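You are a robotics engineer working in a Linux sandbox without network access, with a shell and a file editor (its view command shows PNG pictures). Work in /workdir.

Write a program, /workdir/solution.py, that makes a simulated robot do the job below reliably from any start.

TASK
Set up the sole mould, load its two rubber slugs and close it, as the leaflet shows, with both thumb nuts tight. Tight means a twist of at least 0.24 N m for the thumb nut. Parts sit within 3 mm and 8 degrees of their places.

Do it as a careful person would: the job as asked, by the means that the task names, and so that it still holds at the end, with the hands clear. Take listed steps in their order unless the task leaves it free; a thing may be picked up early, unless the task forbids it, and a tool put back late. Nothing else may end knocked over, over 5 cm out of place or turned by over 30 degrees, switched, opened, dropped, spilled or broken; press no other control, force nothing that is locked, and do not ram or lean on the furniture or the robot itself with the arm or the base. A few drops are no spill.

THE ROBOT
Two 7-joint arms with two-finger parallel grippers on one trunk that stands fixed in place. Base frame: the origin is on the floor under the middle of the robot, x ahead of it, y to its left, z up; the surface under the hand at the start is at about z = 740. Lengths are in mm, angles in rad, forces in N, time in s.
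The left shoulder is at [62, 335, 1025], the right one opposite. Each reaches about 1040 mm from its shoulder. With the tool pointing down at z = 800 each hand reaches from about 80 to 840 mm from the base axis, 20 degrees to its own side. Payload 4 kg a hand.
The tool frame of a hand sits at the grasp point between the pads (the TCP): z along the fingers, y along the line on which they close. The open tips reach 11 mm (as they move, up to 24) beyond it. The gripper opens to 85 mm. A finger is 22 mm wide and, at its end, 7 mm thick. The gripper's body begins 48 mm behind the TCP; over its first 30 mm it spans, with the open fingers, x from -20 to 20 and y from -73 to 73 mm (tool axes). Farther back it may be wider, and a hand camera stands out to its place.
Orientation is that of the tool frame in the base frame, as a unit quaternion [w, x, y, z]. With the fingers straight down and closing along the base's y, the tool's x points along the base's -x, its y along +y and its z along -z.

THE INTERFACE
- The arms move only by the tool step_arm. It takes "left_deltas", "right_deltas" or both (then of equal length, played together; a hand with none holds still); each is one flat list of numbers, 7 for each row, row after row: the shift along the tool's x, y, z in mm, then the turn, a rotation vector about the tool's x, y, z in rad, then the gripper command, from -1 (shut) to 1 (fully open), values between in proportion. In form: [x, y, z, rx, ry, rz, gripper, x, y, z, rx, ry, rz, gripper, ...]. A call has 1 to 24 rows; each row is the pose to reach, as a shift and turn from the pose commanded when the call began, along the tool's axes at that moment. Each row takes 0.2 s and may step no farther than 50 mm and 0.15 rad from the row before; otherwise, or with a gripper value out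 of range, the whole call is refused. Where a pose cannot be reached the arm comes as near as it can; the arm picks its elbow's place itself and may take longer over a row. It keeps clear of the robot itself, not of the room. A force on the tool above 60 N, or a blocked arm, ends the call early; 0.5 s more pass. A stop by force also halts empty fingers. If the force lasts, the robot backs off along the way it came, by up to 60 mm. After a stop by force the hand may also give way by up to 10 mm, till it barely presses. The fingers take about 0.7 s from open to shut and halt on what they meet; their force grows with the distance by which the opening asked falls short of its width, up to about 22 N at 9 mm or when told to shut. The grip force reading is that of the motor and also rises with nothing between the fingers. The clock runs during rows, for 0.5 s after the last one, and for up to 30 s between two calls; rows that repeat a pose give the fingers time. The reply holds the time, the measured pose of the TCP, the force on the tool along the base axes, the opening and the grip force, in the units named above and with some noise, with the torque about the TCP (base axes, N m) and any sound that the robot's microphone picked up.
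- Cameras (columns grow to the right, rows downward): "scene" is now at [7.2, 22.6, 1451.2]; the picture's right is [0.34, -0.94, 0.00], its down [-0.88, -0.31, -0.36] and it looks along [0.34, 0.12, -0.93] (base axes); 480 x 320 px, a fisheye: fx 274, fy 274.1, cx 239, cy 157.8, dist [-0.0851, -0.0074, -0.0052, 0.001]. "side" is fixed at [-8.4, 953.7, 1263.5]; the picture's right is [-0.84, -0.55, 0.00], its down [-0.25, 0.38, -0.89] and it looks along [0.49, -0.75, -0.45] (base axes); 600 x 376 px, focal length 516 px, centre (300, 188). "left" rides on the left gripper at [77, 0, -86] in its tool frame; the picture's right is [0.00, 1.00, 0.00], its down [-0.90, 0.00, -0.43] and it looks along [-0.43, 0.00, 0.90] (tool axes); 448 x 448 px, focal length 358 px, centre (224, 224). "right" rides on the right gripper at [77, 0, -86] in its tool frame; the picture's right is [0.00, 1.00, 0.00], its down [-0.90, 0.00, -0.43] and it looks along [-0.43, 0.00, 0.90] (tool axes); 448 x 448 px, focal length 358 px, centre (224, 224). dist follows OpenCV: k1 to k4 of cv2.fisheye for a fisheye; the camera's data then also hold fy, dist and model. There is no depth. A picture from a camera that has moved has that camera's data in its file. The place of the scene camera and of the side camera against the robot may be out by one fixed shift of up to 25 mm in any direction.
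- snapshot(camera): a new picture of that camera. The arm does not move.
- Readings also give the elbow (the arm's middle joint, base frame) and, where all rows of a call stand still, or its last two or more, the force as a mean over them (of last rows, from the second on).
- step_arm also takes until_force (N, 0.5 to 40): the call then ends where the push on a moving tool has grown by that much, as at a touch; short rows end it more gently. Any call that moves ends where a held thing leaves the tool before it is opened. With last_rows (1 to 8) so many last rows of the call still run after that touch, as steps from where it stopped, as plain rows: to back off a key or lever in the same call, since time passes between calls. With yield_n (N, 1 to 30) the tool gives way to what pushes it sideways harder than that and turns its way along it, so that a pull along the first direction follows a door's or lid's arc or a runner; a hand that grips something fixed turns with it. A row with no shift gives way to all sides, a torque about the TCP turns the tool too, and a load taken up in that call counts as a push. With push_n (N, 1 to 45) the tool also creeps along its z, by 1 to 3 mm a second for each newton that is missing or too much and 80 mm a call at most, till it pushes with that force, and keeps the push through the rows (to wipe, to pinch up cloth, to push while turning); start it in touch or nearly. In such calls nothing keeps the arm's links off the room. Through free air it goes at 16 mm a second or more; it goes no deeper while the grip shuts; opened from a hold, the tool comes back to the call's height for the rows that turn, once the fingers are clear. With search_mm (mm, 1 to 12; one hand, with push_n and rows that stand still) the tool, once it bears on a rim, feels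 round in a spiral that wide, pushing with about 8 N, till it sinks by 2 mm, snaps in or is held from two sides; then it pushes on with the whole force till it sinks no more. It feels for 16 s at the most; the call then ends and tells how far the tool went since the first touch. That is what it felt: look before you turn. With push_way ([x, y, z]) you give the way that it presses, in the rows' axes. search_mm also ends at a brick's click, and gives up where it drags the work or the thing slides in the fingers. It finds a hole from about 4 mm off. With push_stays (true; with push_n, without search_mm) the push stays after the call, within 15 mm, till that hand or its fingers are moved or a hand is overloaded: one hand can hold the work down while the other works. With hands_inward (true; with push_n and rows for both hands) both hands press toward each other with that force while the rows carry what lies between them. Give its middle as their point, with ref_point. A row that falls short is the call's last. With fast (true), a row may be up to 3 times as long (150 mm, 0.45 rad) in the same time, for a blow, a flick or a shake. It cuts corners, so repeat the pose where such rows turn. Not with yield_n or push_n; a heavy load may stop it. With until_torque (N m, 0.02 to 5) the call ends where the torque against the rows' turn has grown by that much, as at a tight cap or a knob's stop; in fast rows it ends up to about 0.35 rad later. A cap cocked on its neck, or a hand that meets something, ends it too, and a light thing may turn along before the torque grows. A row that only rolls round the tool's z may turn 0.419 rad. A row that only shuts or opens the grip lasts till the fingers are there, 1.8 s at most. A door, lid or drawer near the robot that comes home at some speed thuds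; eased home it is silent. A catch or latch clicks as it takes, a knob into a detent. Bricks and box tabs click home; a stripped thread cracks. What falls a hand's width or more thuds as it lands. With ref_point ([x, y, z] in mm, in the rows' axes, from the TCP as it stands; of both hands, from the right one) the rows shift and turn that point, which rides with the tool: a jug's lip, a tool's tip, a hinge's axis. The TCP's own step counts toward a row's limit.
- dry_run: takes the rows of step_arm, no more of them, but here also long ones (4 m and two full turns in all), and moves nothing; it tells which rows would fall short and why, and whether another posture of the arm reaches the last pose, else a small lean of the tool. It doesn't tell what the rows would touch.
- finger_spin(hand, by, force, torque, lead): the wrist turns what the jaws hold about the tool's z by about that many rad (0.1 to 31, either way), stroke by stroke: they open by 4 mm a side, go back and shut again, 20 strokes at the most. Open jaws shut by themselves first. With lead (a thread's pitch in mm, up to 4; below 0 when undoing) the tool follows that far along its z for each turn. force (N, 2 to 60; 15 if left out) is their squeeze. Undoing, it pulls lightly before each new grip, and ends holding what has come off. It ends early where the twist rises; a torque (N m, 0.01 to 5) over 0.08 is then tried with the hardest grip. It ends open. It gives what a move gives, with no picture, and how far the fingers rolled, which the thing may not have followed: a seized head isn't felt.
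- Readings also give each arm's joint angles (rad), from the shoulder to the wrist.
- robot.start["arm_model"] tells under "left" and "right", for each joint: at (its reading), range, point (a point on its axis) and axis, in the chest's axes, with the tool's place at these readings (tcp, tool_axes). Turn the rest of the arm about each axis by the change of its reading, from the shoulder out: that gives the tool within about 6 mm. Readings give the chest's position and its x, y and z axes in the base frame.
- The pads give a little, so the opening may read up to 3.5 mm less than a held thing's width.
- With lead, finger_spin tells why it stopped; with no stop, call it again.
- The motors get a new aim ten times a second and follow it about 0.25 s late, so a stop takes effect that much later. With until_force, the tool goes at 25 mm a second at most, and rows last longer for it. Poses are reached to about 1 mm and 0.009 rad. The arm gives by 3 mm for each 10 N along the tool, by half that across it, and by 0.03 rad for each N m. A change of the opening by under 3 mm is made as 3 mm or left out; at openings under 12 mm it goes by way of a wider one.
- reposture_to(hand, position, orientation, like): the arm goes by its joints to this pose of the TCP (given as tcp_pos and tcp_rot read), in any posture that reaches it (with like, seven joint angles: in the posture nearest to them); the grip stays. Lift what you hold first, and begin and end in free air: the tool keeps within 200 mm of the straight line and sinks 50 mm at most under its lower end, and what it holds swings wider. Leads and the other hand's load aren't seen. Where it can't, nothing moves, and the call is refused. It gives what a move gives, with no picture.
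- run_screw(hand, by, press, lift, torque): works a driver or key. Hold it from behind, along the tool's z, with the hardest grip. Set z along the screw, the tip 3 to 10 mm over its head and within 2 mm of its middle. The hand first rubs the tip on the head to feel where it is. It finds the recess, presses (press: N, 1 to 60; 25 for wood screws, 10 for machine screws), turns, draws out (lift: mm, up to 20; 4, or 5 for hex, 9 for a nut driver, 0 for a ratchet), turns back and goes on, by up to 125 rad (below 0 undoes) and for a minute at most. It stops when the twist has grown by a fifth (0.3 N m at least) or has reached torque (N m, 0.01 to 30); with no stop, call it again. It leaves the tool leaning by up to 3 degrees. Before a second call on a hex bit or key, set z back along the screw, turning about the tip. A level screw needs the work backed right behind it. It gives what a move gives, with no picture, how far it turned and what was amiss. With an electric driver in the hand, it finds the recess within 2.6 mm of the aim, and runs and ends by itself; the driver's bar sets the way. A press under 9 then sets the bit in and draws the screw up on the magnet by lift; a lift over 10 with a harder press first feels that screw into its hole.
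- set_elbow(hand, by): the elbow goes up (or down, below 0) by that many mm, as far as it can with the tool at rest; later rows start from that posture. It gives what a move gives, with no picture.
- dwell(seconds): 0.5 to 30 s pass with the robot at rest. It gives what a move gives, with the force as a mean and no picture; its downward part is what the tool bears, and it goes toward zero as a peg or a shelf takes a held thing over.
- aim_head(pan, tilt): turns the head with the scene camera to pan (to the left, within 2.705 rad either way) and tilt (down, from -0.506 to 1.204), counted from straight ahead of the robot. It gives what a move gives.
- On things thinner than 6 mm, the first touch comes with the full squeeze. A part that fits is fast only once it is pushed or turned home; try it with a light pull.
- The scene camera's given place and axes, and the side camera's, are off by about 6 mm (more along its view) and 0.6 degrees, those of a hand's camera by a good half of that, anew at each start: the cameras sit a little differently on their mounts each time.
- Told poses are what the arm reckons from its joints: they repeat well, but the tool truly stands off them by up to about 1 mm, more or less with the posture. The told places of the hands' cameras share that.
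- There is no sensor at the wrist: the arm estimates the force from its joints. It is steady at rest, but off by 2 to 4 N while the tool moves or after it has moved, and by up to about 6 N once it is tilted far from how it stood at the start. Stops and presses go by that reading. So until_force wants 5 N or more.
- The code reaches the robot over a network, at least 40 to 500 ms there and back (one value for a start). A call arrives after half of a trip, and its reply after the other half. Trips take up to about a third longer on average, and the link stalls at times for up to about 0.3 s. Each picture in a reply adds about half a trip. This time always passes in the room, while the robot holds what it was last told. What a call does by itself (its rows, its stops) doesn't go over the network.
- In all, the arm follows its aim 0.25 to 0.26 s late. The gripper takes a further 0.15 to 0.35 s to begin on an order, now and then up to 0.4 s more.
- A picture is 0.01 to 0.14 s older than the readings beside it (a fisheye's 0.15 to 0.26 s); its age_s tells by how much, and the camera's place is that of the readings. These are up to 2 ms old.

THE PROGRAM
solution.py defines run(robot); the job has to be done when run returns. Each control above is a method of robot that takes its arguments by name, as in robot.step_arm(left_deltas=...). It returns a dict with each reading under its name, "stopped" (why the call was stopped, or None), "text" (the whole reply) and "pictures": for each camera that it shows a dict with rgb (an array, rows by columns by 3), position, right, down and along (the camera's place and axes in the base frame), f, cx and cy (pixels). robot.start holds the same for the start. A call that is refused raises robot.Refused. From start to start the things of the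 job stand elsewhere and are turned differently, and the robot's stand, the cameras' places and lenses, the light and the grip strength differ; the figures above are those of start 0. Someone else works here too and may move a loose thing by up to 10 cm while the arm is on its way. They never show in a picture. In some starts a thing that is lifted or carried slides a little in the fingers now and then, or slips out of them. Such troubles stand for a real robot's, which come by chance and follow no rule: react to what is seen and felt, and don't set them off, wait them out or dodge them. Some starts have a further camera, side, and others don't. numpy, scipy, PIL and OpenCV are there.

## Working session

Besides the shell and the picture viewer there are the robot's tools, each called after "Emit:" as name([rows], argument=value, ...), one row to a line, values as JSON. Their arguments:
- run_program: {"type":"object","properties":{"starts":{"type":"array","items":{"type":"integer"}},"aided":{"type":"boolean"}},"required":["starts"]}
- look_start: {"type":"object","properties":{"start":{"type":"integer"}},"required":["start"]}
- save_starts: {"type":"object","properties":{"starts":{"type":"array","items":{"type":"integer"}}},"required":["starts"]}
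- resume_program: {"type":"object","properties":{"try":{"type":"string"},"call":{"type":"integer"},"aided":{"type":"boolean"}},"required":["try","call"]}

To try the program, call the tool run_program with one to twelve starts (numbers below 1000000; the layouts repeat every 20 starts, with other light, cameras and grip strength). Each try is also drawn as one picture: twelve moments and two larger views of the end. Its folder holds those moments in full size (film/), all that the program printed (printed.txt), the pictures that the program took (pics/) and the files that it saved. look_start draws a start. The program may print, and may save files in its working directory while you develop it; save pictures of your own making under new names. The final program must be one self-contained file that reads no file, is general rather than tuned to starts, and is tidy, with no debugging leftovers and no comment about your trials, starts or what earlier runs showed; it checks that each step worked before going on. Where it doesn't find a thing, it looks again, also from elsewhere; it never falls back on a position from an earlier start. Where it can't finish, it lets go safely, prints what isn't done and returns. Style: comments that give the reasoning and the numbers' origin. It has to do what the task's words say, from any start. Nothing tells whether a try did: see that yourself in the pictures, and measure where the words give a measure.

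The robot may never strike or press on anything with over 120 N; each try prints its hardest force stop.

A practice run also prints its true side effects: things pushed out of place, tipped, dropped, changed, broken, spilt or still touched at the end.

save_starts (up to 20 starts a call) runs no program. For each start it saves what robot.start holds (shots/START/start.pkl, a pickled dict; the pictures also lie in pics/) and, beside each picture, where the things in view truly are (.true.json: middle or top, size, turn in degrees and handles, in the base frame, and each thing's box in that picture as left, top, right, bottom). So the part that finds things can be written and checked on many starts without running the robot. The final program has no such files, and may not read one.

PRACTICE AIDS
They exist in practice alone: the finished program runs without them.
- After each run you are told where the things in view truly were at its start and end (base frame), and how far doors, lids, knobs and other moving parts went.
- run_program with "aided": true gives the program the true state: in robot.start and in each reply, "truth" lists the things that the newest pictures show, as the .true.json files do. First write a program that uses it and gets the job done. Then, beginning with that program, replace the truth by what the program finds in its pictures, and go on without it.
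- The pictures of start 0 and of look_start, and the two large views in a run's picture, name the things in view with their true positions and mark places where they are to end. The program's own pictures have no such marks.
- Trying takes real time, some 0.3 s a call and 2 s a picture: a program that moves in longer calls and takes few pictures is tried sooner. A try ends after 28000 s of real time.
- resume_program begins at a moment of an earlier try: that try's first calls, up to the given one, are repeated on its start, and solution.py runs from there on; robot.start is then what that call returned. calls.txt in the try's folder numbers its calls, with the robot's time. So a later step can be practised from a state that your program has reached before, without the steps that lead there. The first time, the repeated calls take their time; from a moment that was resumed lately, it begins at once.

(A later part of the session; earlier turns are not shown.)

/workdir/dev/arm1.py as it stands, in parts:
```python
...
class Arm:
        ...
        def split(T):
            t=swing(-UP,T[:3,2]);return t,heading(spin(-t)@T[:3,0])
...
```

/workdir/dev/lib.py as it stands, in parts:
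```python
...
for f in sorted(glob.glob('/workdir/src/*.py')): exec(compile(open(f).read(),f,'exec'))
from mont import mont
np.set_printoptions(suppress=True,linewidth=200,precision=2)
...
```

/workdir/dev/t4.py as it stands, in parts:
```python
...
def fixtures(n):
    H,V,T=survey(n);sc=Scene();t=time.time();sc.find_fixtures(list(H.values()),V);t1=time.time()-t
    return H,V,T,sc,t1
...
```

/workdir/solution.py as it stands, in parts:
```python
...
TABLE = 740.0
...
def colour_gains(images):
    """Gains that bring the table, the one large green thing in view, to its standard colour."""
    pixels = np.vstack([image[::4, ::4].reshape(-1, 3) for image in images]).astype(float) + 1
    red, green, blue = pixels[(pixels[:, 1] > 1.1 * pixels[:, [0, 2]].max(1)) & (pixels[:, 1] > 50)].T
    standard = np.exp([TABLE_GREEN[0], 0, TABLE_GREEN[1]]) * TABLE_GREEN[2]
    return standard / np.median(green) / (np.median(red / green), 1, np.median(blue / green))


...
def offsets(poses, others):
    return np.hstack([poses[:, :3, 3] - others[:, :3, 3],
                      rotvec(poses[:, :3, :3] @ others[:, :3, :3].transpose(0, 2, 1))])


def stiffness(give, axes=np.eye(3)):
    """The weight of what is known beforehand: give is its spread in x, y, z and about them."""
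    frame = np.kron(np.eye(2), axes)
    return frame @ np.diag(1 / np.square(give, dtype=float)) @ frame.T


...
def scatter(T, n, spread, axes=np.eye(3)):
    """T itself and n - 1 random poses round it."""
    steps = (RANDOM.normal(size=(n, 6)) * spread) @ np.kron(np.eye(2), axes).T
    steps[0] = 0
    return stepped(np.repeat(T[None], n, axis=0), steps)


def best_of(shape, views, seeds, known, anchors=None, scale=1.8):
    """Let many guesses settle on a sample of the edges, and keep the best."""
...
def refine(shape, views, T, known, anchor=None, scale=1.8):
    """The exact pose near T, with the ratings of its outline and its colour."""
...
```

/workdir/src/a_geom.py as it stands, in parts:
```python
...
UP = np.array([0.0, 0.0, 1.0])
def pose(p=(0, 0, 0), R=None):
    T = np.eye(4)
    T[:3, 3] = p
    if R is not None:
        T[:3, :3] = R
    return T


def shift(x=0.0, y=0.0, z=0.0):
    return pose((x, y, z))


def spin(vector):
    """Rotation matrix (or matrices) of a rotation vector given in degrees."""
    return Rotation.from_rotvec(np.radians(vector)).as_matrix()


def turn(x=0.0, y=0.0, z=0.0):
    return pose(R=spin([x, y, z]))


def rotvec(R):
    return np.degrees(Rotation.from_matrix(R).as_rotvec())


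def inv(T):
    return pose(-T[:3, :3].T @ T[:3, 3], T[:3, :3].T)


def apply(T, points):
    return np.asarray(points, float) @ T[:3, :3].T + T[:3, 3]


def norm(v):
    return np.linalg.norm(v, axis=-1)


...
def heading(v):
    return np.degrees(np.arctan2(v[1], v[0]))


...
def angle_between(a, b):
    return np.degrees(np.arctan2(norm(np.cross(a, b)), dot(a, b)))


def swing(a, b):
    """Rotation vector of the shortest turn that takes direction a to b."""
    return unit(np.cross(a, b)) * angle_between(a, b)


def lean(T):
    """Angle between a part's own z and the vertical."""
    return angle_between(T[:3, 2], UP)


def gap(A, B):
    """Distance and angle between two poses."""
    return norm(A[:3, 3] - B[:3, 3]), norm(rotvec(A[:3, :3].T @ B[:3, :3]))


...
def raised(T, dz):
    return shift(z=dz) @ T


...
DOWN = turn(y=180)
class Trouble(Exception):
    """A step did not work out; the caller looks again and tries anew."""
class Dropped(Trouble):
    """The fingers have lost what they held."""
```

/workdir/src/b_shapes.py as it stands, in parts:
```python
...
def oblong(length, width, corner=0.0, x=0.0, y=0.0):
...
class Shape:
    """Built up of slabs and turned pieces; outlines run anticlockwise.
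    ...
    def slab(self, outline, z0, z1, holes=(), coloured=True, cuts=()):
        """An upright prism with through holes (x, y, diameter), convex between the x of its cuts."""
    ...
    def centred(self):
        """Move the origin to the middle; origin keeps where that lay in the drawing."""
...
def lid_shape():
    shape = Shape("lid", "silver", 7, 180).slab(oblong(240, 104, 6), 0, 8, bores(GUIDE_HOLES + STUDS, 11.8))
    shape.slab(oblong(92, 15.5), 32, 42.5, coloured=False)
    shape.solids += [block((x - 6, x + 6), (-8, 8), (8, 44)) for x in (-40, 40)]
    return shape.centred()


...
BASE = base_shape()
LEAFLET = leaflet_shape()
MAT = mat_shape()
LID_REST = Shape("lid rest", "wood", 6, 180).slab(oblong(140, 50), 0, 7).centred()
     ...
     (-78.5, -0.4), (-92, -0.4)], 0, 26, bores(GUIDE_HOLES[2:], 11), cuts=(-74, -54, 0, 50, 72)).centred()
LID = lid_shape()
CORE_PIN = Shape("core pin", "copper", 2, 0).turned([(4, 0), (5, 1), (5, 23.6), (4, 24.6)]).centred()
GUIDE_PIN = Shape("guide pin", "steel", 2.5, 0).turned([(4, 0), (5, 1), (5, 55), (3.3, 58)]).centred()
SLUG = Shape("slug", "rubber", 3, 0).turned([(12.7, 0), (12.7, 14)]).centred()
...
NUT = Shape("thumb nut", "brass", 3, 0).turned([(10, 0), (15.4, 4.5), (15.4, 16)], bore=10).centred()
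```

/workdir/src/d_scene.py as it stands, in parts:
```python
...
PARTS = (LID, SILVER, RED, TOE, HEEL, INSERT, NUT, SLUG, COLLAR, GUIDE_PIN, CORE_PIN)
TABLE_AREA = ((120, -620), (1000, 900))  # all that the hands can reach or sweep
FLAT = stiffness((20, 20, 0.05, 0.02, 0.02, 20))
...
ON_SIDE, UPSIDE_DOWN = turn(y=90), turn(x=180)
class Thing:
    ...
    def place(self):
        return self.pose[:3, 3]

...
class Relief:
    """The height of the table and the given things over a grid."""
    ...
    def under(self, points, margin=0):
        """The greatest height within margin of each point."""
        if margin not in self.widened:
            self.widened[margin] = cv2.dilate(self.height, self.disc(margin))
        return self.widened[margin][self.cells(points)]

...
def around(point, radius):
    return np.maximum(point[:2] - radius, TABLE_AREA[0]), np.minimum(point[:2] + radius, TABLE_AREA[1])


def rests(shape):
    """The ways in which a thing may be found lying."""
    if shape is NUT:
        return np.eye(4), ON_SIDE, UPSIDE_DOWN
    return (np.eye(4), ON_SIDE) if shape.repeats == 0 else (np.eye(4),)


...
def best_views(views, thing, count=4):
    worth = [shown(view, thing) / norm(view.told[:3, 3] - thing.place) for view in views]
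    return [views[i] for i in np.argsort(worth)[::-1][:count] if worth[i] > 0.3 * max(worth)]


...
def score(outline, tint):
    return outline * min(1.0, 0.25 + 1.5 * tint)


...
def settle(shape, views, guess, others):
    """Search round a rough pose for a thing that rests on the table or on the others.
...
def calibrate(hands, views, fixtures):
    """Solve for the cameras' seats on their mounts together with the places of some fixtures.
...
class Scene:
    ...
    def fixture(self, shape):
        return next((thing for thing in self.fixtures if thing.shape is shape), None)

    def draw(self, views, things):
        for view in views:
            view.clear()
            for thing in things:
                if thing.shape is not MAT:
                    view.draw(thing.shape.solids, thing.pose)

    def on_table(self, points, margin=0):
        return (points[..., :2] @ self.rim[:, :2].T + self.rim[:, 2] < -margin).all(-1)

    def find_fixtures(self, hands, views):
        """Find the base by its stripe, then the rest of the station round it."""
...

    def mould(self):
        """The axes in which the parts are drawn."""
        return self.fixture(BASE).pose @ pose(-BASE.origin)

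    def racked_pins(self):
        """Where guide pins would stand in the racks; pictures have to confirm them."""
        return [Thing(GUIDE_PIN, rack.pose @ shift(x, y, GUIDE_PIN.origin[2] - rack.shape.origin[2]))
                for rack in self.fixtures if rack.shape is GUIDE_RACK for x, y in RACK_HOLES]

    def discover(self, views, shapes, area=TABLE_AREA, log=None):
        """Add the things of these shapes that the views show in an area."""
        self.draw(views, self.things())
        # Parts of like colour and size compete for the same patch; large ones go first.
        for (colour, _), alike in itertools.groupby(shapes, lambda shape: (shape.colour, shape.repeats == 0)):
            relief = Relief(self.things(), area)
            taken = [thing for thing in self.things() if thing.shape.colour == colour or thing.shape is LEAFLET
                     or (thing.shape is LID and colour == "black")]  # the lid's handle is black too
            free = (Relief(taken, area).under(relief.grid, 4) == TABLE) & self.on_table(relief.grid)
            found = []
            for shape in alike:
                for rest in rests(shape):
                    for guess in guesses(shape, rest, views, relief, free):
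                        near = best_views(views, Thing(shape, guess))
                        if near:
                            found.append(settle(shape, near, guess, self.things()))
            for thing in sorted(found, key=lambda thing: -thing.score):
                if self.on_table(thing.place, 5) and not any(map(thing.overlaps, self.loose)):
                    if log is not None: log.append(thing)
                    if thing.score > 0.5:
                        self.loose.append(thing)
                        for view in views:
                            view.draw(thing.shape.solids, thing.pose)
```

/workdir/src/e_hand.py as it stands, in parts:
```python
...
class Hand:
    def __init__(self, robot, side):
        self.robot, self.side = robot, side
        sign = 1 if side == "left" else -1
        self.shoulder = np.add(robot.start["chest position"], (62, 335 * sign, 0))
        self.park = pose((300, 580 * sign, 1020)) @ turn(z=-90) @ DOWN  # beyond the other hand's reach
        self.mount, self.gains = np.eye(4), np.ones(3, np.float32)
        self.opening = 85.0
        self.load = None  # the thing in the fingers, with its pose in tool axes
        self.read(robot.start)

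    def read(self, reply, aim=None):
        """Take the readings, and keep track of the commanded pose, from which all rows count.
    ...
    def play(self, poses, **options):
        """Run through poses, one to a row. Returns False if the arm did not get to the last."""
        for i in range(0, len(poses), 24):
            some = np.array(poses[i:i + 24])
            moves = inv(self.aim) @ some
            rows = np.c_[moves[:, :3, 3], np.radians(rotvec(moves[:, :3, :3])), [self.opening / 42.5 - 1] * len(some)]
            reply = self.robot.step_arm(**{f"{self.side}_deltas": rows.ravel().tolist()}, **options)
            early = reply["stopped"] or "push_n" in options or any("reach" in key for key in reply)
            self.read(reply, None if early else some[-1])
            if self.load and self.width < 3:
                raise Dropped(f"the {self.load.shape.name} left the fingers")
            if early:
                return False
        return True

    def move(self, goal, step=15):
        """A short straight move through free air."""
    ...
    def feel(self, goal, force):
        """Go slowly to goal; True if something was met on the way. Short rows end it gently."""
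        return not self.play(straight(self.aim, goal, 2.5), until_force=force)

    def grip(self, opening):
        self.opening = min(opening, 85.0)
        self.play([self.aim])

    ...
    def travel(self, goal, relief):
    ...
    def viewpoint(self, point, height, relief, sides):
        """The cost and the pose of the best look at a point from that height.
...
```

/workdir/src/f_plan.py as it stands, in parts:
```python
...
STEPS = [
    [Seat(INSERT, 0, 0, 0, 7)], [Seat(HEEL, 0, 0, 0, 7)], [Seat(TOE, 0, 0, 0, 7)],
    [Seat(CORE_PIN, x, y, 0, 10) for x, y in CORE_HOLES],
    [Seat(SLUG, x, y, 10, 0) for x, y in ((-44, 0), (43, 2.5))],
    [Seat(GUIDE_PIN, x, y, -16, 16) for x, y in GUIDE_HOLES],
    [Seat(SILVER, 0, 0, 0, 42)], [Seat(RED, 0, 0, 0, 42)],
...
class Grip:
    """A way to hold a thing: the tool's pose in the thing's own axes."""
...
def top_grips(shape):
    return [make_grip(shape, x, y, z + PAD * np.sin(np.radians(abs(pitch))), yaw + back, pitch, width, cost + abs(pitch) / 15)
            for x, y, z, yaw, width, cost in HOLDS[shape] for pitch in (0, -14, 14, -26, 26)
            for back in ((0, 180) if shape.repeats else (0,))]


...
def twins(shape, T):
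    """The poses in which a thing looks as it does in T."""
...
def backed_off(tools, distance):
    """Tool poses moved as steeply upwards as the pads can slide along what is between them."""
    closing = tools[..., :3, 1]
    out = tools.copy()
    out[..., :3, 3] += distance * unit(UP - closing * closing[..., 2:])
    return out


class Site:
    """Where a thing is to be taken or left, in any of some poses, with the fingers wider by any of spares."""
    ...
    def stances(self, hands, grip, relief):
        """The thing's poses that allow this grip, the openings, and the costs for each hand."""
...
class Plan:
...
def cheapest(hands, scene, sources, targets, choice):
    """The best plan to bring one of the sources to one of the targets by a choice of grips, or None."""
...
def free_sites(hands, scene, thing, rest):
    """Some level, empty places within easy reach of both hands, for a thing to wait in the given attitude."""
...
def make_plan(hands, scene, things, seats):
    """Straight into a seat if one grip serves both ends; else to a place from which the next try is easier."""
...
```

```bash
cd /workdir && python3 - <<'E'
p='/workdir/src/b_shapes.py';s=open(p).read()
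s=s.replace('''LID = lid_shape()
''','''LID = lid_shape()
HANDLE = Shape("lid handle", "black", 7, 180).slab(oblong(108, 32), 0, 44).centred()  # with some room round it
''')
open(p,'w').write(s)
p='/workdir/src/d_scene.py';s=open(p).read()
s=s.replace("""            taken = [thing for thing in self.things() if thing.shape.colour == colour or thing.shape is LEAFLET
                     or (thing.shape is LID and colour == "black")]  # the lid's handle is black too
""","""            taken = self.things() + [Thing(HANDLE, thing.pose) for thing in self.things() if thing.shape is LID]
            taken = [thing for thing in taken if thing.shape.colour == colour or thing.shape is LEAFLET]
""")
s=s.replace("area=TABLE_AREA, log=None):","area=TABLE_AREA):")
s=s.replace("                    if log is not None: log.append(thing)\n","                    note('cand', thing, views=best_views(views, thing)[:2], quiet=thing.score < 0.4)  #DEV\n")
s=s.replace('''    def mould(self):''','''    def sharpen(self, hands, views):
        """With pictures from all sides, the cameras' mounts and the fixtures come out to about 1 mm."""
        self.draw(views, [self.fixture(LEAFLET)])
        calibrate(hands, views, self.fixtures[:3])
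        for thing in self.fixtures:
            if thing.shape in (MAT, LEAFLET):
                thing.pose = refine(thing.shape, best_views(views, thing, 8), thing.pose, FLAT, scale=2.5)[0]
        self.fixture(LID_REST).pose = self.fixture(MAT).pose @ shift(0, 85, 8)

    def mould(self):''')
open(p,'w').write(s)
p='/workdir/src/e_hand.py';s=open(p).read()
s=s.replace('''        self.load = None  # the thing in the fingers, with its pose in tool axes
''','''        self.load, self.span = None, 0.0  # the thing in the fingers, with its pose in tool axes, and its width
''')
s=s.replace("if self.load and self.width < 3:","if self.load and self.width < self.span - 5:")
s=s.replace('''    def grip(self, opening):''','''    def sink(self, goal, force, slow=()):
        """Go straight down on to goal; True if something was met on the way.

        A stop takes effect 0.25 s late, so rows are short near the heights in slow, where a touch is likely.
        """
        heights = [self.aim[2, 3] - goal[2, 3]]
        while heights[-1] > 0:
            heights.append(max(heights[-1] - (1.2 if any(-3 < heights[-1] - h < 5 for h in slow) else 3.5), 0))
        return not self.play([raised(goal, height) for height in heights], until_force=force)

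    def grip(self, opening):''')
open(p,'w').write(s)
E
cat > src/g_job.py <<'E'


# ----------------------------------------------------------------------------
# The job
# ----------------------------------------------------------------------------
STAND_OFF = 40  # from here the camera has the whole of a small part in sight beyond the fingertips
HOVER = 12      # a load waits this far above its pins or holes while it is lined up
TOUCH = 7       # N; the force reading wanders by up to 4 N while the arm moves
TORQUE = 0.32   # N m; a third over the 0.24 asked, for the error of the reading
PITCH = 1.5     # of the studs' thread


class Job:
    def __init__(self, robot):
        self.robot, self.scene = robot, Scene()
        self.hands = [Hand(robot, side) for side in ("left", "right")]
        self.lost_at = {}  # for a shape, where one of its kind was last missed

    # ---- looking ----
    def go(self, hand, goal):
        """Only one hand is over the table at a time."""
        relief = Relief(self.scene.things())
        for other in self.hands:
            if other is not hand and gap(other.pose, other.park)[0] > 10:
                other.travel(other.park, relief)
        hand.travel(goal, relief)

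    def look(self, hands, point, height, sides):
        """A picture of a point by the hand that is best placed for it."""
        relief = Relief(self.scene.things())
        options = [(*hand.viewpoint(point, height, relief, sides), hand) for hand in hands]
        cost, goal, hand = min(options, key=lambda option: option[0] + 1.5 * (gap(option[2].pose, option[2].park)[0] < 10))
        if not np.isfinite(cost):
            raise Trouble("no camera gets to that place")
        self.go(hand, goal)
        if hand.opening < 80:
            hand.grip(85)
        return hand.view()

    def look_twice(self, point, height):
        """Two pictures from sides a right angle or more apart, which between them show heights."""
        first = self.look(self.hands, point, height, range(0, 360, 15))
        side = heading(first.tool[:3, 0])
        return [first, self.look([first.hand], point, height, (side - 110, side + 110))]

    def survey(self):
        """Picture the whole table, calibrate the hand cameras on it and find the parts."""
        scene, views = self.scene, []
        for hand in self.hands:
            hand.read(self.robot.set_elbow(hand=hand.side, by=200))
        # From 330 mm up a picture spans 400 mm; the last row leans outwards to see beyond the arm's reach.
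        rows = [(300, 1070, 12), (480, 1070, 12), (600, 1090, -10)]
        for hand, columns in zip(self.hands, ((200, 410, 620), (-40, -290))):
            for i, y in enumerate(columns):
                for x, z, tilt in rows[::-1] if i % 2 else rows:
                    x = min(x, 560) if y > 500 else x
                    yaw = min(0, heading((x + 77, y) - hand.shoulder[:2]) - 40)
                    self.go(hand, pose((x, y, z)) @ turn(z=yaw) @ turn(y=tilt) @ DOWN @ shift(-77, 0, 86))
                    views.append(hand.view())
            hand.gains = colour_gains([view.image for view in views if view.hand is hand])
        scene.find_fixtures(self.hands, views)
        base, *racks = [thing.place for thing in scene.fixtures[:3]]
        for hand, point in zip(self.hands[::-1], (np.mean(racks, axis=0), base - 18 * UP)):
            views += [self.look([hand], point, 250, [heading(point - hand.shoulder) + side]) for side in (135, 45, -45, -135)]
        scene.sharpen(self.hands, views)
        scene.loose = scene.racked_pins()
        scene.discover(views, [shape for shape in PARTS if shape is not GUIDE_PIN])
        note('survey', scene=scene, hands=self.hands)  #DEV

    def hunt(self, shape):
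        """Look for one more loose thing of a shape, outwards from where it was missed."""
        scene = self.scene
        centre = self.lost_at.get(shape, scene.mould()[:3, 3])[:2]
        spots = centre + 170 * np.array(list(itertools.product(range(-5, 6), range(-8, 9))))
        spots = spots[scene.on_table(spots, -40)]
        known = len(scene.loose)
        for spot in sorted(spots, key=lambda spot: norm(spot - centre)):
            if Relief([scene.fixture(LEAFLET)]).under(spot) > TABLE + 60:
                continue
            try:
                views = self.look_twice(np.r_[spot, TABLE + 15], 230)
            except Trouble:
                continue
            scene.discover(views, [shape], around(spot, 140 + shape.radius))
            if len(scene.loose) > known:
                return
        raise Impossible(f"a {shape.name} is nowhere to be seen")

    def measure(self, thing, views):
        """Find a loose thing's exact pose in close pictures. Someone may have moved it meanwhile."""
        scene, shape = self.scene, thing.shape
        others = scene.things(thing)
        scene.draw(views, others)
        found = settle(shape, views, thing.pose, others)
        # The last picture is taken from nearest the grasp, so it shares the arm's error there.
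        T, *ratings = refine(shape, views[-1:], found.pose, stiffness((2, 2, 0.15, 0.3, 0.3, 1)))
        note('measure', Thing(shape, T, score(*ratings)), views=views, joint=found.score, moved=T[:3, 3] - thing.place, last=T[:3, 3] - found.place, ratings=ratings)  #DEV
        if min(found.score, score(*ratings)) < 0.45:
            self.miss(thing)
            raise Trouble(f"the {shape.name} is not where it was")
        thing.pose, thing.score = T, found.score

    def miss(self, thing):
        self.scene.loose.remove(thing)
        self.lost_at[thing.shape] = thing.place

    def sight_mould(self, view):
        """The mould's axes as this picture has them. The errors of arm and camera, about 1 mm,
        are the same for all in the picture and so drop out between a part and its seat."""
        base = self.scene.fixture(BASE)
        T, outline, _ = refine(BASE, [view], base.pose, stiffness((1.2, 1.2, 0.6, 0.15, 0.15, 0.25)))
        note('mould', Thing(BASE, T, outline), views=[view], off=offsets(T[None], base.pose[None])[0])  #DEV
        return (T if outline > 0.35 else base.pose) @ pose(-BASE.origin)

    def sight_load(self, hand, view, level=None):
        """Update where the load sits in the fingers; level is the height of its middle, if that is known."""
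        shape, axes = hand.load.shape, view.tool[:3, :3]
        expected = view.tool @ hand.load.pose
        firm = stiffness((1.2, 0.7, 0.7, 0.6, 1.2, 2), axes)
        slid = stiffness((6, 0.7, 6, 1, 12, 2), axes)
        if level is not None:
            expected = raised(expected, level - expected[2, 3])
            firm[2, 2] = slid[2, 2] = 1 / 0.15 ** 2
        seeds = scatter(expected, 60, (3, 0.3, 3 * (level is None), 0.3, 7, 1), axes)
        fits = [refine(shape, [view], expected, firm),
                refine(shape, [view], best_of(shape, [view], seeds, slid, np.repeat(expected[None], 60, 0)), slid, expected)]
        T, outline, _ = fits[1] if fits[1][1] > fits[0][1] + 0.08 else fits[0]
        note('load', Thing(shape, T, outline), views=[view], rated=[f[1] for f in fits], off=(offsets(T[None], (view.tool @ hand.load.pose)[None])[0].reshape(2, 3) @ axes).ravel())  #DEV
        hand.load.pose = inv(view.tool) @ T
        view.draw(shape.solids, T, 1.0)

    # ---- handling ----
    def fetch(self, things, seats):
        """Take hold of one of the things; returns the plan for it."""
        scene, shape = self.scene, things[0].shape
        plan = make_plan(self.hands, scene, things, seats)
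        thing = plan.thing if plan else things[0]
        height = 150 + shape.radius
        if plan:
            side = heading(plan.take[:3, 0])
            views = [self.look([plan.hand], thing.place, height, (side - 80, side + 80))]
        else:
            views = self.look_twice(thing.place, height)
            self.measure(thing, views)
            plan = make_plan(self.hands, scene, [thing], seats)
        for _ in range(4):
            if not plan:
                raise Trouble(f"no grip is free on the {shape.name}")
            note('plan', plan=plan)  #DEV
            hand, ready = plan.hand, backed_off(plan.take, STAND_OFF)
            distance, angle = gap(hand.pose, ready)
            if distance < 10 and angle < 12 and len(views) > 1:
                break
            hand.opening = plan.opening
            self.go(hand, ready)
            views.append(hand.view())
            self.measure(thing, views[-3:])
            plan = make_plan(self.hands, scene, [thing], seats)
        else:
            raise Trouble(f"the {shape.name} is hard to make out")
        hand.opening = plan.opening
        hand.move(ready)
        hand.feel(plan.take, TOUCH)
        short = gap(hand.pose, plan.take)[0]
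        if short < 2.5:
            hand.grip(0)
        note('grasp', short=short, width=hand.width, want=plan.grip.width, force=hand.force)  #DEV
        if short >= 2.5 or abs(hand.width - plan.grip.width) > 3.5:
            hand.grip(plan.opening)
            hand.move(ready)
            raise Trouble(f"the fingers did not get round the {shape.name}")
        # Closing has centred the part between the pads.
        held = inv(hand.pose) @ plan.lying
        hand.load, hand.span = Thing(shape, shift(y=inv(plan.grip.tool)[1, 3] - held[1, 3]) @ held), hand.width
        scene.loose.remove(thing)
        hand.move(raised(hand.aim, 20), 5)
        return plan

    def line_up(self, plan, resting=None):
        """The tool's pose that puts the load in its place; resting is how high above that it stands on something."""
        hand, scene = plan.hand, self.scene
        view = hand.view()
        scene.draw([view], scene.things())
        self.sight_load(hand, view, None if resting is None else plan.goal[2, 3] + resting)
        goal = plan.goal
        if plan.seat:
            goal = self.sight_mould(view) @ inv(scene.mould()) @ goal
        held = view.tool @ hand.load.pose
        if not plan.thing.shape.repeats:  # a round thing needs no turn about its axis
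            goal = pose(goal[:3, 3], spin(swing(held[:3, 2], goal[:3, 2])) @ held[:3, :3])
        return goal @ inv(hand.load.pose)

    def deliver(self, plan):
        """Carry the load to its place, lower it until it stands there, and let go."""
        hand, entry = plan.hand, plan.seat.entry if plan.seat else 0
        self.go(hand, raised(plan.leave, entry + HOVER))
        goal = self.line_up(plan)
        for attempt in range(4):
            hand.move(raised(goal, entry + (HOVER - 3 if attempt == 0 else 6)))
            if not hand.sink(raised(goal, entry + 3), TOUCH):
                note('near', err=hand.pose[:3, 3] - goal[:3, 3] - (entry + 3) * UP)  #DEV
                hand.aim = hand.pose  # so the next rows make up for what joint friction has left
                hand.sink(raised(goal, -4), TOUCH, (4, entry + 4))
            short = hand.pose[2, 3] - goal[2, 3]
            note('down', err=hand.pose[:3, 3] - goal[:3, 3], force=hand.force, width=hand.width)  #DEV
            if 1.5 < short < entry - 3:
                # It is on its pins or in its hole, and only rubs.
                hand.sink(raised(hand.pose, -short - 3), 2 * TOUCH, (3,))
                short = hand.pose[2, 3] - goal[2, 3]
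                note('rubbed', err=hand.pose[:3, 3] - goal[:3, 3], force=hand.force, width=hand.width)  #DEV
            if short < 1.5 or not plan.seat:
                break
            goal = self.line_up(plan, entry if abs(short - entry) < 2.5 else None)
        else:
            raise Trouble(f"the {plan.thing.shape.name} does not go into its place")
        return self.let_go(hand)

    def let_go(self, hand):
        thing = Thing(hand.load.shape, hand.pose @ hand.load.pose)
        self.scene.loose.append(thing)
        hand.load = None
        hand.grip(hand.width + 7.5)
        hand.move(backed_off(hand.aim, STAND_OFF), 8)
        return thing

    def seated(self, thing, seat, views):
        """Whether the pictures show the thing in the seat, well within the 3 mm and 8 degrees allowed."""
        scene, shape = self.scene, thing.shape
        scene.draw(views, scene.things(thing))
        goal = scene.mould() @ seat.pose
        T, *ratings = refine(shape, views, goal, stiffness((3, 3, 1, 2, 2, 3)))
        views[-1].draw(shape.solids, T)
        off = inv(self.sight_mould(views[-1]) @ seat.pose) @ T
        note('seated', Thing(shape, T, score(*ratings)), views=views, off=off[:3, 3], turn=rotvec(off[:3, :3]), ratings=ratings)  #DEV
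        if score(*ratings) < 0.45 or norm(off[:3, 3]) > 2.2 or lean(off) > 5:
            return False
        thing.pose = goal
        scene.loose.remove(thing)
        scene.fitted.append(thing)
        return True

    def advance(self, seats):
        """Bring one part into one of the seats, or at least a stage nearer."""
        scene, shape = self.scene, seats[0].shape
        if sum(thing.shape is shape for thing in scene.loose) < len(seats):
            self.hunt(shape)
        # Whatever lies astray on the mould has to go first.
        things = [thing for thing in scene.loose if (abs(apply(inv(scene.mould()), thing.place)[:2]) < (122, 66)).all()][:1]
        things = things or sorted((thing for thing in scene.loose if thing.shape is shape),
                                  key=lambda thing: -thing.score)[:len(seats)]
        plan = self.fetch(things, seats if things[0].shape is shape else [])
        thing = self.deliver(plan)
        if plan.seat:
            if not (self.seated(thing, plan.seat, [plan.hand.view()])
                    or self.seated(thing, plan.seat, self.look_twice(thing.place, 150 + shape.radius))):
                raise Trouble(f"the {shape.name} does not sit right")
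            seats.remove(plan.seat)

    def set_down(self, hand):
        """Put a load that cannot be fitted on a free spot, as it is held."""
        load, scene = hand.load, self.scene
        thing = Thing(load.shape, hand.pose @ load.pose)
        grip, relief = Grip(inv(load.pose), hand.width), Relief(scene.things())
        options = []
        for rest in rests(load.shape)[:2]:
            for site in free_sites(self.hands, scene, thing, rest):
                goals, _, costs = site.stances([hand], grip, relief)
                options += [(cost, goal) for cost, goal in zip(costs[0] + 9 * (rest is ON_SIDE), goals) if np.isfinite(cost)]
        if not options:
            raise Trouble(f"there is no room to put the {load.shape.name} down")
        goal = min(options, key=lambda option: option[0])[1]
        self.deliver(Plan(0, hand, grip, thing, thing.pose, 0, None, goal))

    def recover(self):
        """Leave both hands empty, and note where a part fell."""
        for hand in self.hands:
            try:
                if hand.load and hand.width > hand.span - 5:
                    self.set_down(hand)
            except Dropped:
                pass
            if hand.load:
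                self.lost_at[hand.load.shape], hand.load = hand.pose[:3, 3], None

    def fill(self, step):
        seats = list(step)
        for _ in range(8 + 4 * len(seats)):
            try:
                self.advance(seats)
            except Trouble as trouble:
                print(f"{trouble}; trying again")
                note('TROUBLE', text=str(trouble))  #DEV
                self.recover()
            if not seats:
                return
        raise Impossible(f"the {step[0].shape.name} could not be fitted")

    def tighten(self, nut):
        """Run a nut down its stud until it takes the torque."""
        scene = self.scene
        site = Site(nut, twins(NUT, nut.pose), scene.things(nut), (12,))
        plan = cheapest(self.hands, scene, [site], [site], top_grips(NUT)[:1])
        hand = plan.hand
        hand.opening = plan.opening
        self.go(hand, raised(plan.take, STAND_OFF))
        view = hand.view()
        scene.draw([view], scene.things(nut))
        T, *ratings = refine(NUT, [view], nut.pose, stiffness((2, 2, 0.5, 0.3, 0.3, 1)))
        note('nut', Thing(NUT, T, score(*ratings)), views=[view], off=T[:3, 3] - nut.place)  #DEV
        hand.feel(pose(T[:3, 3] - nut.place) @ plan.take, TOUCH)
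        start = hand.pose[2, 3]
        for _ in range(6):
            reply = self.robot.finger_spin(hand=hand.side, by=25.0, force=15, torque=TORQUE, lead=PITCH)
            hand.read(reply)
            note('spin', rolled=reply["fingers rolled"], strokes=reply["strokes"], stopped=reply["stopped"], sunk=start - hand.pose[2, 3], xy=hand.pose[:2, 3] - nut.place[:2])  #DEV
            if reply["stopped"] and reply["fingers rolled"] < 0.3:
                break
        nut.pose = raised(nut.pose, scene.mould()[2, 3] + 44 + NUT.origin[2] - nut.place[2])
        hand.opening = hand.width
        hand.move(raised(hand.aim, STAND_OFF))

    def park(self):
        for hand in self.hands:
            if gap(hand.pose, hand.park)[0] > 10:
                hand.travel(hand.park, Relief(self.scene.things()))


def run(robot):
    job = Job(robot)
    try:
        job.survey()
        for step in STEPS:
            job.fill(step)
        nuts = [thing for thing in job.scene.fitted if thing.shape is NUT]
        for nut in nuts + nuts[:1]:  # the second nut may ease the first
            job.tighten(nut)
        print("The mould is loaded and closed, and both thumb nuts are tight.")
    except (Trouble, Impossible) as trouble:
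        print(f"Not done: {trouble}.")
    job.park()
E
python3 - <<'E'
p='/workdir/src/a_geom.py';s=open(p).read()
s=s.replace('''    """The fingers have lost what they held."""
''','''    """The fingers have lost what they held."""


class Impossible(Exception):
    """More tries would not help."""
''')
open(p,'w').write(s)
E
cat > dev/tail.py <<'E'
import pickle,time,os,traceback
class Rec:
    def __init__(s,r):
        s.r=r;s.start=r.start;s.Refused=r.Refused;s.n=0;s.t=0;s.f=open('replies.pkl','wb');s.truth=None;s.save('start',{},r.start)
    def save(s,name,kw,o):
        o=dict(o);o['pictures']={k:{**p,'rgb':cv2.imencode('.png',np.asarray(p['rgb']))[1]} for k,p in o.get('pictures',{}).items()}
        pickle.dump((name,kw,o),s.f);s.f.flush()
    def __getattr__(s,name):
        def call(**kw):
            o=getattr(s.r,name)(**kw);s.n+=1;s.t=o.get('time_s',s.t);s.save(name,kw,o)
            if name=='snapshot': s.truth=o.get('truth')
            x=[k for k in o if not k.startswith(('left_','right_','chest','head','text','truth','time_s','pictures','stopped','fingers r','strokes'))]
            st=o['stopped']
            if x or (st and 'changed by as much' not in st and name!='finger_spin'): note('reply',stopped=st,extra={k:o[k] for k in x})
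            return o
        return call
REC=None;LOG=None;NOTES=None;SAVED={}
def fmt(v):
    if isinstance(v,(list,tuple,np.ndarray)) and not isinstance(v,str): return '['+' '.join(fmt(x) for x in v)+']'
    if isinstance(v,(float,np.floating)): return f'{v:.2f}'.rstrip('0').rstrip('.') if abs(v)<1 else f'{v:.1f}'
    return str(v)
def pack(t): return (t.shape.name,t.pose.copy(),t.score)
def note(tag,thing=None,views=(),quiet=False,scene=None,hands=None,plan=None,**kw):
    if REC is None or quiet: return
    o=f'{REC.n} {REC.t:.0f}s {tag}'
    if thing:
        o+=f' {thing.shape.name} s{thing.score:.2f}'
        if tag in('measure','cand'):o+=f' {fmt(thing.place)} t{lean(thing.pose):.0f}'
        tr=[t for t in REC.truth or [] if norm(thing.place-t['centre'])<12 and thing.shape.name.split()[0] in t['name']] if tag!='cand' else []
        if tr: o+=f" tru{fmt(thing.place-tr[0]['centre'])}t{tr[0].get('tilt')}"
    if plan:
        pit=angle_between(-plan.grip.tool[:3,2],UP);o+=f" {plan.hand.side} {plan.thing.shape.name} c{plan.cost:.1f} p{pit:.0f} o{plan.opening-plan.grip.width:.0f} {'seat' if plan.seat else 'RELAY'}{fmt(plan.goal[:2,3].round())}"
    if scene: o+=' '+fmt(scene.mould()[:3,3])+' '+' '.join(f'{sum(t.shape is s for t in scene.loose)}' for s in PARTS)+' fix'+fmt([t.score for t in scene.fixtures])
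    o+=''.join(f' {k}={fmt(v)}' for k,v in kw.items());LOG.write(o+'\n');LOG.flush()
    for v in views:
        if not hasattr(v,'id'):
            v.id=len(SAVED);SAVED[v.id]=1;pickle.dump(('view',v.id,v.hand.side,cv2.imencode('.png',v.image)[1],v.told,v.f,v.centre,v.tool,v.width,v.hand.mount,v.hand.gains),NOTES)
    sc=JOB.scene
    pickle.dump(('note',o,thing and pack(thing),[v.id for v in views],[[pack(t) for t in l] for l in(sc.fixtures,sc.fitted,sc.loose)],sc.rim,[(h.mount,h.gains) for h in JOB.hands],REC.truth),NOTES);NOTES.flush()
_run=run;_Job=Job
def Job(robot):
    global JOB
    JOB=_Job(robot);return JOB
def run(robot):
    global REC,LOG,NOTES
    REC=Rec(robot);LOG=open('log.txt','w');NOTES=open('notes.pkl','wb');t=time.time();c=time.process_time()
    try: _run(REC)
    except Exception: LOG.write(traceback.format_exc());raise
    finally: note('end',real=time.time()-t,cpu=time.process_time()-c)
E
cat > dev/mk.sh <<'E'
cd /workdir
if [ $# -eq 0 ]; then cat src/*.py | grep -v '#DEV$' > solution.py; else cat src/*.py "$@" > solution.py; fi
python3 -c "import ast;ast.parse(open('/workdir/solution.py').read())"
E
sed -i 's/^from mont import mont/from mont import mont\ndef note(*a,**k): pass/' dev/lib.py
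sh dev/mk.sh dev/tail.py; python3 -m pyflakes solution.py 2>&1 | head
```

```text
python3.13: No module named pyflakes
```

Emit:
run_program(starts=[40], aided=true)

```text
start 40: the program ran to its end; ended at 1561 s after 901 calls; force stops 0; side effects: none; picture: runs/012_start40/film.png
truly, at the start (base frame, mm): guide pin middle [575.0, 26.0, 778.0], turned -90.0 degrees; guide pin middle [575.0, -38.0, 778.0], turned -90.0 degrees; guide pin middle [575.0, -102.0, 778.0], turned -90.0 degrees; guide pin middle [575.0, -166.0, 778.0], turned -90.0 degrees; core pin middle [315.0, 152.0, 752.0], turned 12.0 degrees; core pin middle [442.0, -261.0, 752.0], turned 88.0 degrees; core pin middle [520.0, -102.0, 761.0], turned -90.0 degrees; core pin middle [503.0, -166.0, 761.0], turned 116.0 degrees; heel tread plate middle [447.0, 15.0, 754.0], turned -90.0 degrees; size insert middle [383.0, -36.0, 754.0], turned 167.0 degrees; toe tread plate middle [448.0, -153.0, 754.0], turned -90.0 degrees; rubber slug middle [325.0, 196.0, 747.0], turned -110.0 degrees; rubber slug middle [356.0, 138.0, 747.0], turned -167.0 degrees; red cavity half middle [328.0, 447.0, 762.0], turned -90.0 degrees; silver cavity half middle [412.0, 496.0, 762.0], turned -89.0 degrees; mould lid middle [525.0, 498.0, 778.0], turned -89.0 degrees
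truly, at the end (base frame, mm): guide pin middle [450.0, 146.0, 777.0], turned -89.0 degrees; guide pin middle [535.0, 123.0, 769.0], turned 178.0 degrees; guide pin middle [514.0, 312.0, 769.0], turned 8.0 degrees; guide pin middle [450.0, 294.0, 777.0], turned -102.0 degrees; core pin middle [490.0, 199.0, 776.0], turned 13.0 degrees; core pin middle [490.0, 286.0, 776.0], turned -133.0 degrees; core pin middle [490.0, 241.0, 776.0], turned -85.0 degrees; core pin middle [495.0, 155.0, 776.0], turned 114.0 degrees; heel tread plate middle [489.0, 265.0, 769.0], turned -90.0 degrees; size insert middle [489.0, 220.0, 769.0], turned -90.0 degrees; toe tread plate middle [490.0, 175.0, 769.0], turned -90.0 degrees; rubber slug middle [493.0, 180.0, 781.0], turned -111.0 degrees; rubber slug middle [490.0, 265.0, 781.0], turned -167.0 degrees; red cavity half middle [328.0, 447.0, 762.0], turned -90.0 degrees; silver cavity half middle [370.0, -45.0, 762.0], turned -90.0 degrees; mould lid middle [525.0, 498.0, 778.0], turned -89.0 degrees
the core pin does not go into its place; trying again
the silver half does not go into its place; trying again
the silver half does not go into its place; trying again
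the silver half does not go into its place; trying again
the silver half does not go into its place; trying again
the silver half does not go into its place; trying again
the silver half does not go into its place; trying again
the silver half does not go into its place; trying again
the silver half does not go into its place; trying again
the silver half does not go into its place; trying again
the silver half does not go into its place; trying again
the silver half does not go into its place; trying again
the silver half does not go into its place; trying again
Not done: the silver half could not be fitted.
```

```bash
cd /workdir && grep -v " cand " runs/012_start40/log.txt | cut -c1-170 | head -150; tail -1 runs/012_start40/log.txt
```

```text
1 2s reply stopped=None extra={'left hand out of reach, approached as far as the arm can': 'row 1'}
2 3s reply stopped=None extra={'right hand out of reach, approached as far as the arm can': 'row 1'}
3 8s reply stopped=None extra={"right joints allow a turn about the tool's z of": [6.283, -0.524]}
4 11s reply stopped=None extra={"left joints allow a turn about the tool's z of": [6.283, -0.524]}
5 11s reply stopped=None extra={'taken': ''}
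6 14s reply stopped=None extra={"left joints allow a turn about the tool's z of": [6.283, -1.222]}
7 14s reply stopped=None extra={'taken': ''}
8 17s reply stopped=None extra={"left joints allow a turn about the tool's z of": [5.934, -0.873]}
9 17s reply stopped=None extra={'taken': ''}
10 20s reply stopped=None extra={"left joints allow a turn about the tool's z of": [5.934, -0.873]}
11 20s reply stopped=None extra={'taken': ''}
12 23s reply stopped=None extra={"left joints allow a turn about the tool's z of": [6.283, -1.396]}
13 24s reply stopped=None extra={'left hand out of reach, approached as far as the arm can': 'row 1'}
14 24s reply stopped=None extra={'taken': ''}
15 27s reply stopped=None extra={"left joints allow a turn about the tool's z of": [5.76, -0.524]}
16 27s reply stopped=None extra={'taken': ''}
17 31s reply stopped=None extra={"left joints allow a turn about the tool's z of": [6.283, -1.745]}
18 32s reply stopped=None extra={'left hand out of reach, approached as far as the arm can': 'row 1'}
19 32s reply stopped=None extra={'taken': ''}
20 35s reply stopped=None extra={"left joints allow a turn about the tool's z of": [5.934, -0.873]}
21 35s reply stopped=None extra={'taken': ''}
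22 38s reply stopped=None extra={"left joints allow a turn about the tool's z of": [5.76, -0.873]}
23 38s reply stopped=None extra={'taken': ''}
24 42s reply stopped=None extra={"left joints allow a turn about the tool's z of": [3.84, -2.443]}
25 47s reply stopped=None extra={"right joints allow a turn about the tool's z of": [6.283, -1.745]}
26 48s reply stopped=None extra={"right joints allow a turn about the tool's z of": [6.283, -1.745]}
27 49s reply stopped=None extra={"right joints allow a turn about the tool's z of": [6.283, -1.745]}
28 49s reply stopped=None extra={'taken': ''}
29 52s reply stopped=None extra={"right joints allow a turn about the tool's z of": [5.934, -0.873]}
30 53s reply stopped=None extra={"right joints allow a turn about the tool's z of": [5.934, -0.698]}
31 54s reply stopped=None extra={"right joints allow a turn about the tool's z of": [6.109, -0.698]}
32 54s reply stopped=None extra={'taken': ''}
33 56s reply stopped=None extra={"right joints allow a turn about the tool's z of": [5.76, -0.698]}
34 56s reply stopped=None extra={'taken': ''}
35 60s reply stopped=None extra={"right joints allow a turn about the tool's z of": [6.109, -0.698]}
36 60s reply stopped=None extra={'taken': ''}
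37 63s reply stopped=None extra={"right joints allow a turn about the tool's z of": [6.283, -1.396]}
38 64s reply stopped=None extra={"right joints allow a turn about the tool's z of": [6.283, -1.396]}
39 64s reply stopped=None extra={'taken': ''}
40 67s reply stopped=None extra={"right joints allow a turn about the tool's z of": [5.934, -0.349]}
41 67s reply stopped=None extra={'taken': ''}
42 75s reply stopped=None extra={"right joints allow a turn about the tool's z of": [5.76, -1.745]}
43 75s reply stopped=None extra={'taken': ''}
44 79s reply stopped=None extra={"right joints allow a turn about the tool's z of": [4.363, -2.793]}
45 79s reply stopped=None extra={'taken': ''}
46 83s reply stopped=None extra={"right joints allow a turn about the tool's z of": [2.967, -4.189]}
47 83s reply stopped=None extra={'taken': ''}
48 87s reply stopped=None extra={"right joints allow a turn about the tool's z of": [1.745, -5.76]}
49 89s reply stopped=None extra={'right hand out of reach, approached as far as the arm can': 'row 1'}
50 89s reply stopped=None extra={'taken': ''}
51 94s reply stopped=None extra={"right joints allow a turn about the tool's z of": [4.712, -1.396]}
52 96s reply stopped=None extra={"right joints allow a turn about the tool's z of": [5.585, -0.698]}
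53 100s reply stopped=None extra={"left joints allow a turn about the tool's z of": [6.109, -2.269]}
54 101s reply stopped=None extra={"left joints allow a turn about the tool's z of": [6.109, -2.269]}
55 101s reply stopped=None extra={'taken': ''}
56 105s reply stopped=None extra={"left joints allow a turn about the tool's z of": [4.712, -3.316]}
57 105s reply stopped=None extra={'taken': ''}
58 110s reply stopped=None extra={"left joints allow a turn about the tool's z of": [3.316, -4.712]}
59 111s reply stopped=None extra={'left hand out of reach, approached as far as the arm can': 'row 1'}
60 111s reply stopped=None extra={'taken': ''}
61 115s reply stopped=None extra={"left joints allow a turn about the tool's z of": [2.094, -6.283]}
62 116s reply stopped=None extra={'left hand out of reach, approached as far as the arm can': 'row 1'}
63 116s reply stopped=None extra={'taken': ''}
63 116s survey [490.9 221.4 764.0] 1 1 1 1 1 1 2 2 3 4 4 fix[0.75 0.66 0.51 0.78 0.89 1.0 0.8]
64 141s reply stopped=None extra={"left joints allow a turn about the tool's z of": [4.189, -3.665]}
65 141s reply stopped=None extra={'taken': ''}
65 141s plan left size insert c2.5 p0 o16 seat[491.0 221.0]
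66 146s reply stopped=None extra={"left joints allow a turn about the tool's z of": [2.967, -4.887]}
67 146s reply stopped=None extra={'taken': ''}
67 146s measure size insert s0.94 [384.4 -34.6 753.9] t0 tru[1.4 1.4 -0.1]t0 joint=0.92 moved=[1.5 0.36 0.04] last=[0.09 -0.14 -0] ratings=[0.94 0.86]
67 146s plan left size insert c2.1 p0 o16 seat[491.0 221.0]
68 147s reply stopped=None extra={"left joints allow a turn about the tool's z of": [2.967, -4.887]}
69 151s reply stopped=None extra={"left joints allow a turn about the tool's z of": [2.967, -4.887]}
70 152s reply stopped=None extra={"left joints allow a turn about the tool's z of": [2.967, -4.887]}
70 152s grasp short=0.54 width=24.0 want=23.8 force=[-1.4 -1.0 0.4]
71 154s reply stopped=None extra={"left joints allow a turn about the tool's z of": [2.967, -4.887]}
72 159s reply stopped=None extra={"left joints allow a turn about the tool's z of": [4.363, -3.84]}
73 159s reply stopped=None extra={'taken': ''}
73 159s load size insert s0.85 tru[1.5 1.8 0.16]t0 rated=[0.13 0.85] off=[2.9 -1.5 -0.56 -0.36 -0.34 -0.05]
73 159s mould base s0.84 off=[0.06 0.29 0.05 -0 -0.05 0.01]
74 160s reply stopped=None extra={"left joints allow a turn about the tool's z of": [4.363, -3.84]}
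75 161s reply stopped=None extra={"left joints allow a turn about the tool's z of": [4.363, -3.84]}
75 161s near err=[0 -0.43 0.03]
76 164s reply stopped=stopped in row 12 (left hand): the force on the tool changed by as much as was asked; the commanded pose now lies on the row's line, as far along as
76 164s down err=[0.2 0.37 0.73] force=[-0.1 -1.9 -0.4] width=24.0
77 165s reply stopped=None extra={"left joints allow a turn about the tool's z of": [4.363, -3.84]}
78 167s reply stopped=None extra={"left joints allow a turn about the tool's z of": [4.363, -3.84]}
79 167s reply stopped=None extra={'taken': ''}
79 167s mould base s0.83 off=[0.09 0.47 0.18 0 0.02 -0]
79 167s seated size insert s0.94 tru[0.9 2.1 0.47]t0 off=[-0.26 0.23 0.28] turn=[-0.49 0.05 -0.06] ratings=[0.94 0.82]
80 171s reply stopped=None extra={"left joints allow a turn about the tool's z of": [4.189, -3.491]}
81 172s reply stopped=None extra={"left joints allow a turn about the tool's z of": [4.189, -3.491]}
82 173s reply stopped=None extra={"left joints allow a turn about the tool's z of": [4.189, -3.491]}
83 173s reply stopped=None extra={'taken': ''}
83 173s plan left heel plate c2.1 p0 o16 seat[491.0 266.0]
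84 178s reply stopped=None extra={"left joints allow a turn about the tool's z of": [2.967, -4.712]}
85 178s reply stopped=None extra={'taken': ''}
85 178s measure heel plate s0.96 [449.1 16.1 753.9] t0 tru[2.1 1.1 -0.11]t0 joint=0.89 moved=[1.4 0.77 0.02] last=[0.15 -0.11 -0.01] ratings=[0.96 0.99]
85 178s plan left heel plate c1.7 p0 o16 seat[491.0 266.0]
86 179s reply stopped=None extra={"left joints allow a turn about the tool's z of": [2.967, -4.712]}
87 183s reply stopped=None extra={"left joints allow a turn about the tool's z of": [2.967, -4.712]}
88 185s reply stopped=None extra={"left joints allow a turn about the tool's z of": [2.967, -4.712]}
88 185s grasp short=0.37 width=47.1 want=47.6 force=[-1.0 -1.8 -1.2]
89 187s reply stopped=None extra={"left joints allow a turn about the tool's z of": [2.967, -4.712]}
90 190s reply stopped=None extra={"left joints allow a turn about the tool's z of": [2.618, -5.411]}
91 190s reply stopped=None extra={'taken': ''}
91 190s load heel plate s0.93 tru[1.7 1.7 -0.16]t1 rated=[0.93 0.95] off=[-0.43 -1.4 0.18 0.04 -0.08 -0.31]
91 190s mould base s0.86 off=[0.27 -0.16 -0.08 0.01 0 -0.02]
92 192s reply stopped=None extra={"left joints allow a turn about the tool's z of": [2.618, -5.585]}
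93 193s reply stopped=None extra={"left joints allow a turn about the tool's z of": [2.618, -5.585]}
93 193s near err=[0 -0.17 -0.34]
94 196s reply stopped=stopped in row 13 (left hand): the force on the tool changed by as much as was asked; the commanded pose now lies on the row's line, as far along as
94 196s down err=[0.6 -0.07 0.06] force=[2.0 -2.2 -3.1] width=47.1
95 197s reply stopped=None extra={"left joints allow a turn about the tool's z of": [2.618, -5.585]}
96 199s reply stopped=None extra={"left joints allow a turn about the tool's z of": [2.618, -5.585]}
97 200s reply stopped=None extra={"left joints allow a turn about the tool's z of": [2.618, -5.585]}
98 201s reply stopped=None extra={"left joints allow a turn about the tool's z of": [2.618, -5.585]}
99 201s reply stopped=None extra={'taken': ''}
99 201s mould base s0.81 off=[0.29 -0.21 -0.02 0.01 -0 -0.02]
99 201s seated heel plate s0.94 tru[1.4 0.96 -0.29]t0 off=[0.25 0.52 -0.29] turn=[0.02 0.08 -0.28] ratings=[0.94 1]
100 205s reply stopped=None extra={"left joints allow a turn about the tool's z of": [1.571, -5.411]}
101 207s reply stopped=None extra={'left hand out of reach, approached as far as the arm can': 'row 1'}
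102 208s reply stopped=None extra={"left joints allow a turn about the tool's z of": [1.571, -5.585]}
103 209s reply stopped=None extra={"left joints allow a turn about the tool's z of": [1.396, -5.585]}
104 210s reply stopped=None extra={"left joints allow a turn about the tool's z of": [1.571, -5.585]}
105 211s reply stopped=None extra={"left joints allow a turn about the tool's z of": [1.571, -5.585]}
106 211s reply stopped=None extra={'taken': ''}
106 211s plan left toe plate c2.2 p0 o10 seat[491.0 176.0]
107 216s reply stopped=None extra={"left joints allow a turn about the tool's z of": [2.793, -4.363]}
108 216s reply stopped=None extra={'taken': ''}
108 216s measure toe plate s0.89 [449.7 -151.5 753.9] t0 tru[1.7 1.5 -0.09]t0 joint=0.86 moved=[1.6 0.71 0.03] last=[0.16 0.1 0.01] ratings=[0.89 0.95]
108 216s plan left toe plate c1.7 p0 o16 seat[491.0 176.0]
109 218s reply stopped=None extra={"left joints allow a turn about the tool's z of": [2.793, -4.363]}
110 221s reply stopped=None extra={"left joints allow a turn about the tool's z of": [2.793, -4.363]}
111 223s reply stopped=None extra={"left joints allow a turn about the tool's z of": [2.793, -4.363]}
111 223s grasp short=0.58 width=59.1 want=59.1 force=[0.1 -3.2 -0.7]
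112 225s reply stopped=None extra={"left joints allow a turn about the tool's z of": [2.793, -4.363]}
113 229s reply stopped=None extra={"left joints allow a turn about the tool's z of": [2.793, -5.236]}
114 229s reply stopped=None extra={'taken': ''}
114 229s load toe plate s0.86 tru[1.1 1.4 -0.47]t0 rated=[0.6 0.86] off=[0.27 -1.4 -0.22 -0.04 -0.02 0.3]
114 229s mould base s0.82 off=[0.47 -0.23 0.01 0.01 -0 -0.03]
115 230s reply stopped=None extra={"left joints allow a turn about the tool's z of": [2.793, -5.236]}
116 231s reply stopped=None extra={"left joints allow a turn about the tool's z of": [2.793, -5.236]}
116 231s near err=[0.38 -0.36 0.22]
117 235s reply stopped=stopped in row 13 (left hand): the force on the tool changed by as much as was asked; the commanded pose now lies on the row's line, as far along a
117 235s down err=[-0.12 0.54 0.12] force=[0.6 -1.0 -3.9] width=59.1
118 236s reply stopped=None extra={"left joints allow a turn about the tool's z of": [2.793, -5.236]}
119 238s reply stopped=None extra={"left joints allow a turn about the tool's z of": [2.793, -5.236]}
120 238s reply stopped=None extra={'taken': ''}
120 238s mould base s0.83 off=[0.72 0.02 -0.1 0.01 -0.01 -0.01]
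901 1561s end real=1451.6 cpu=63.3
```

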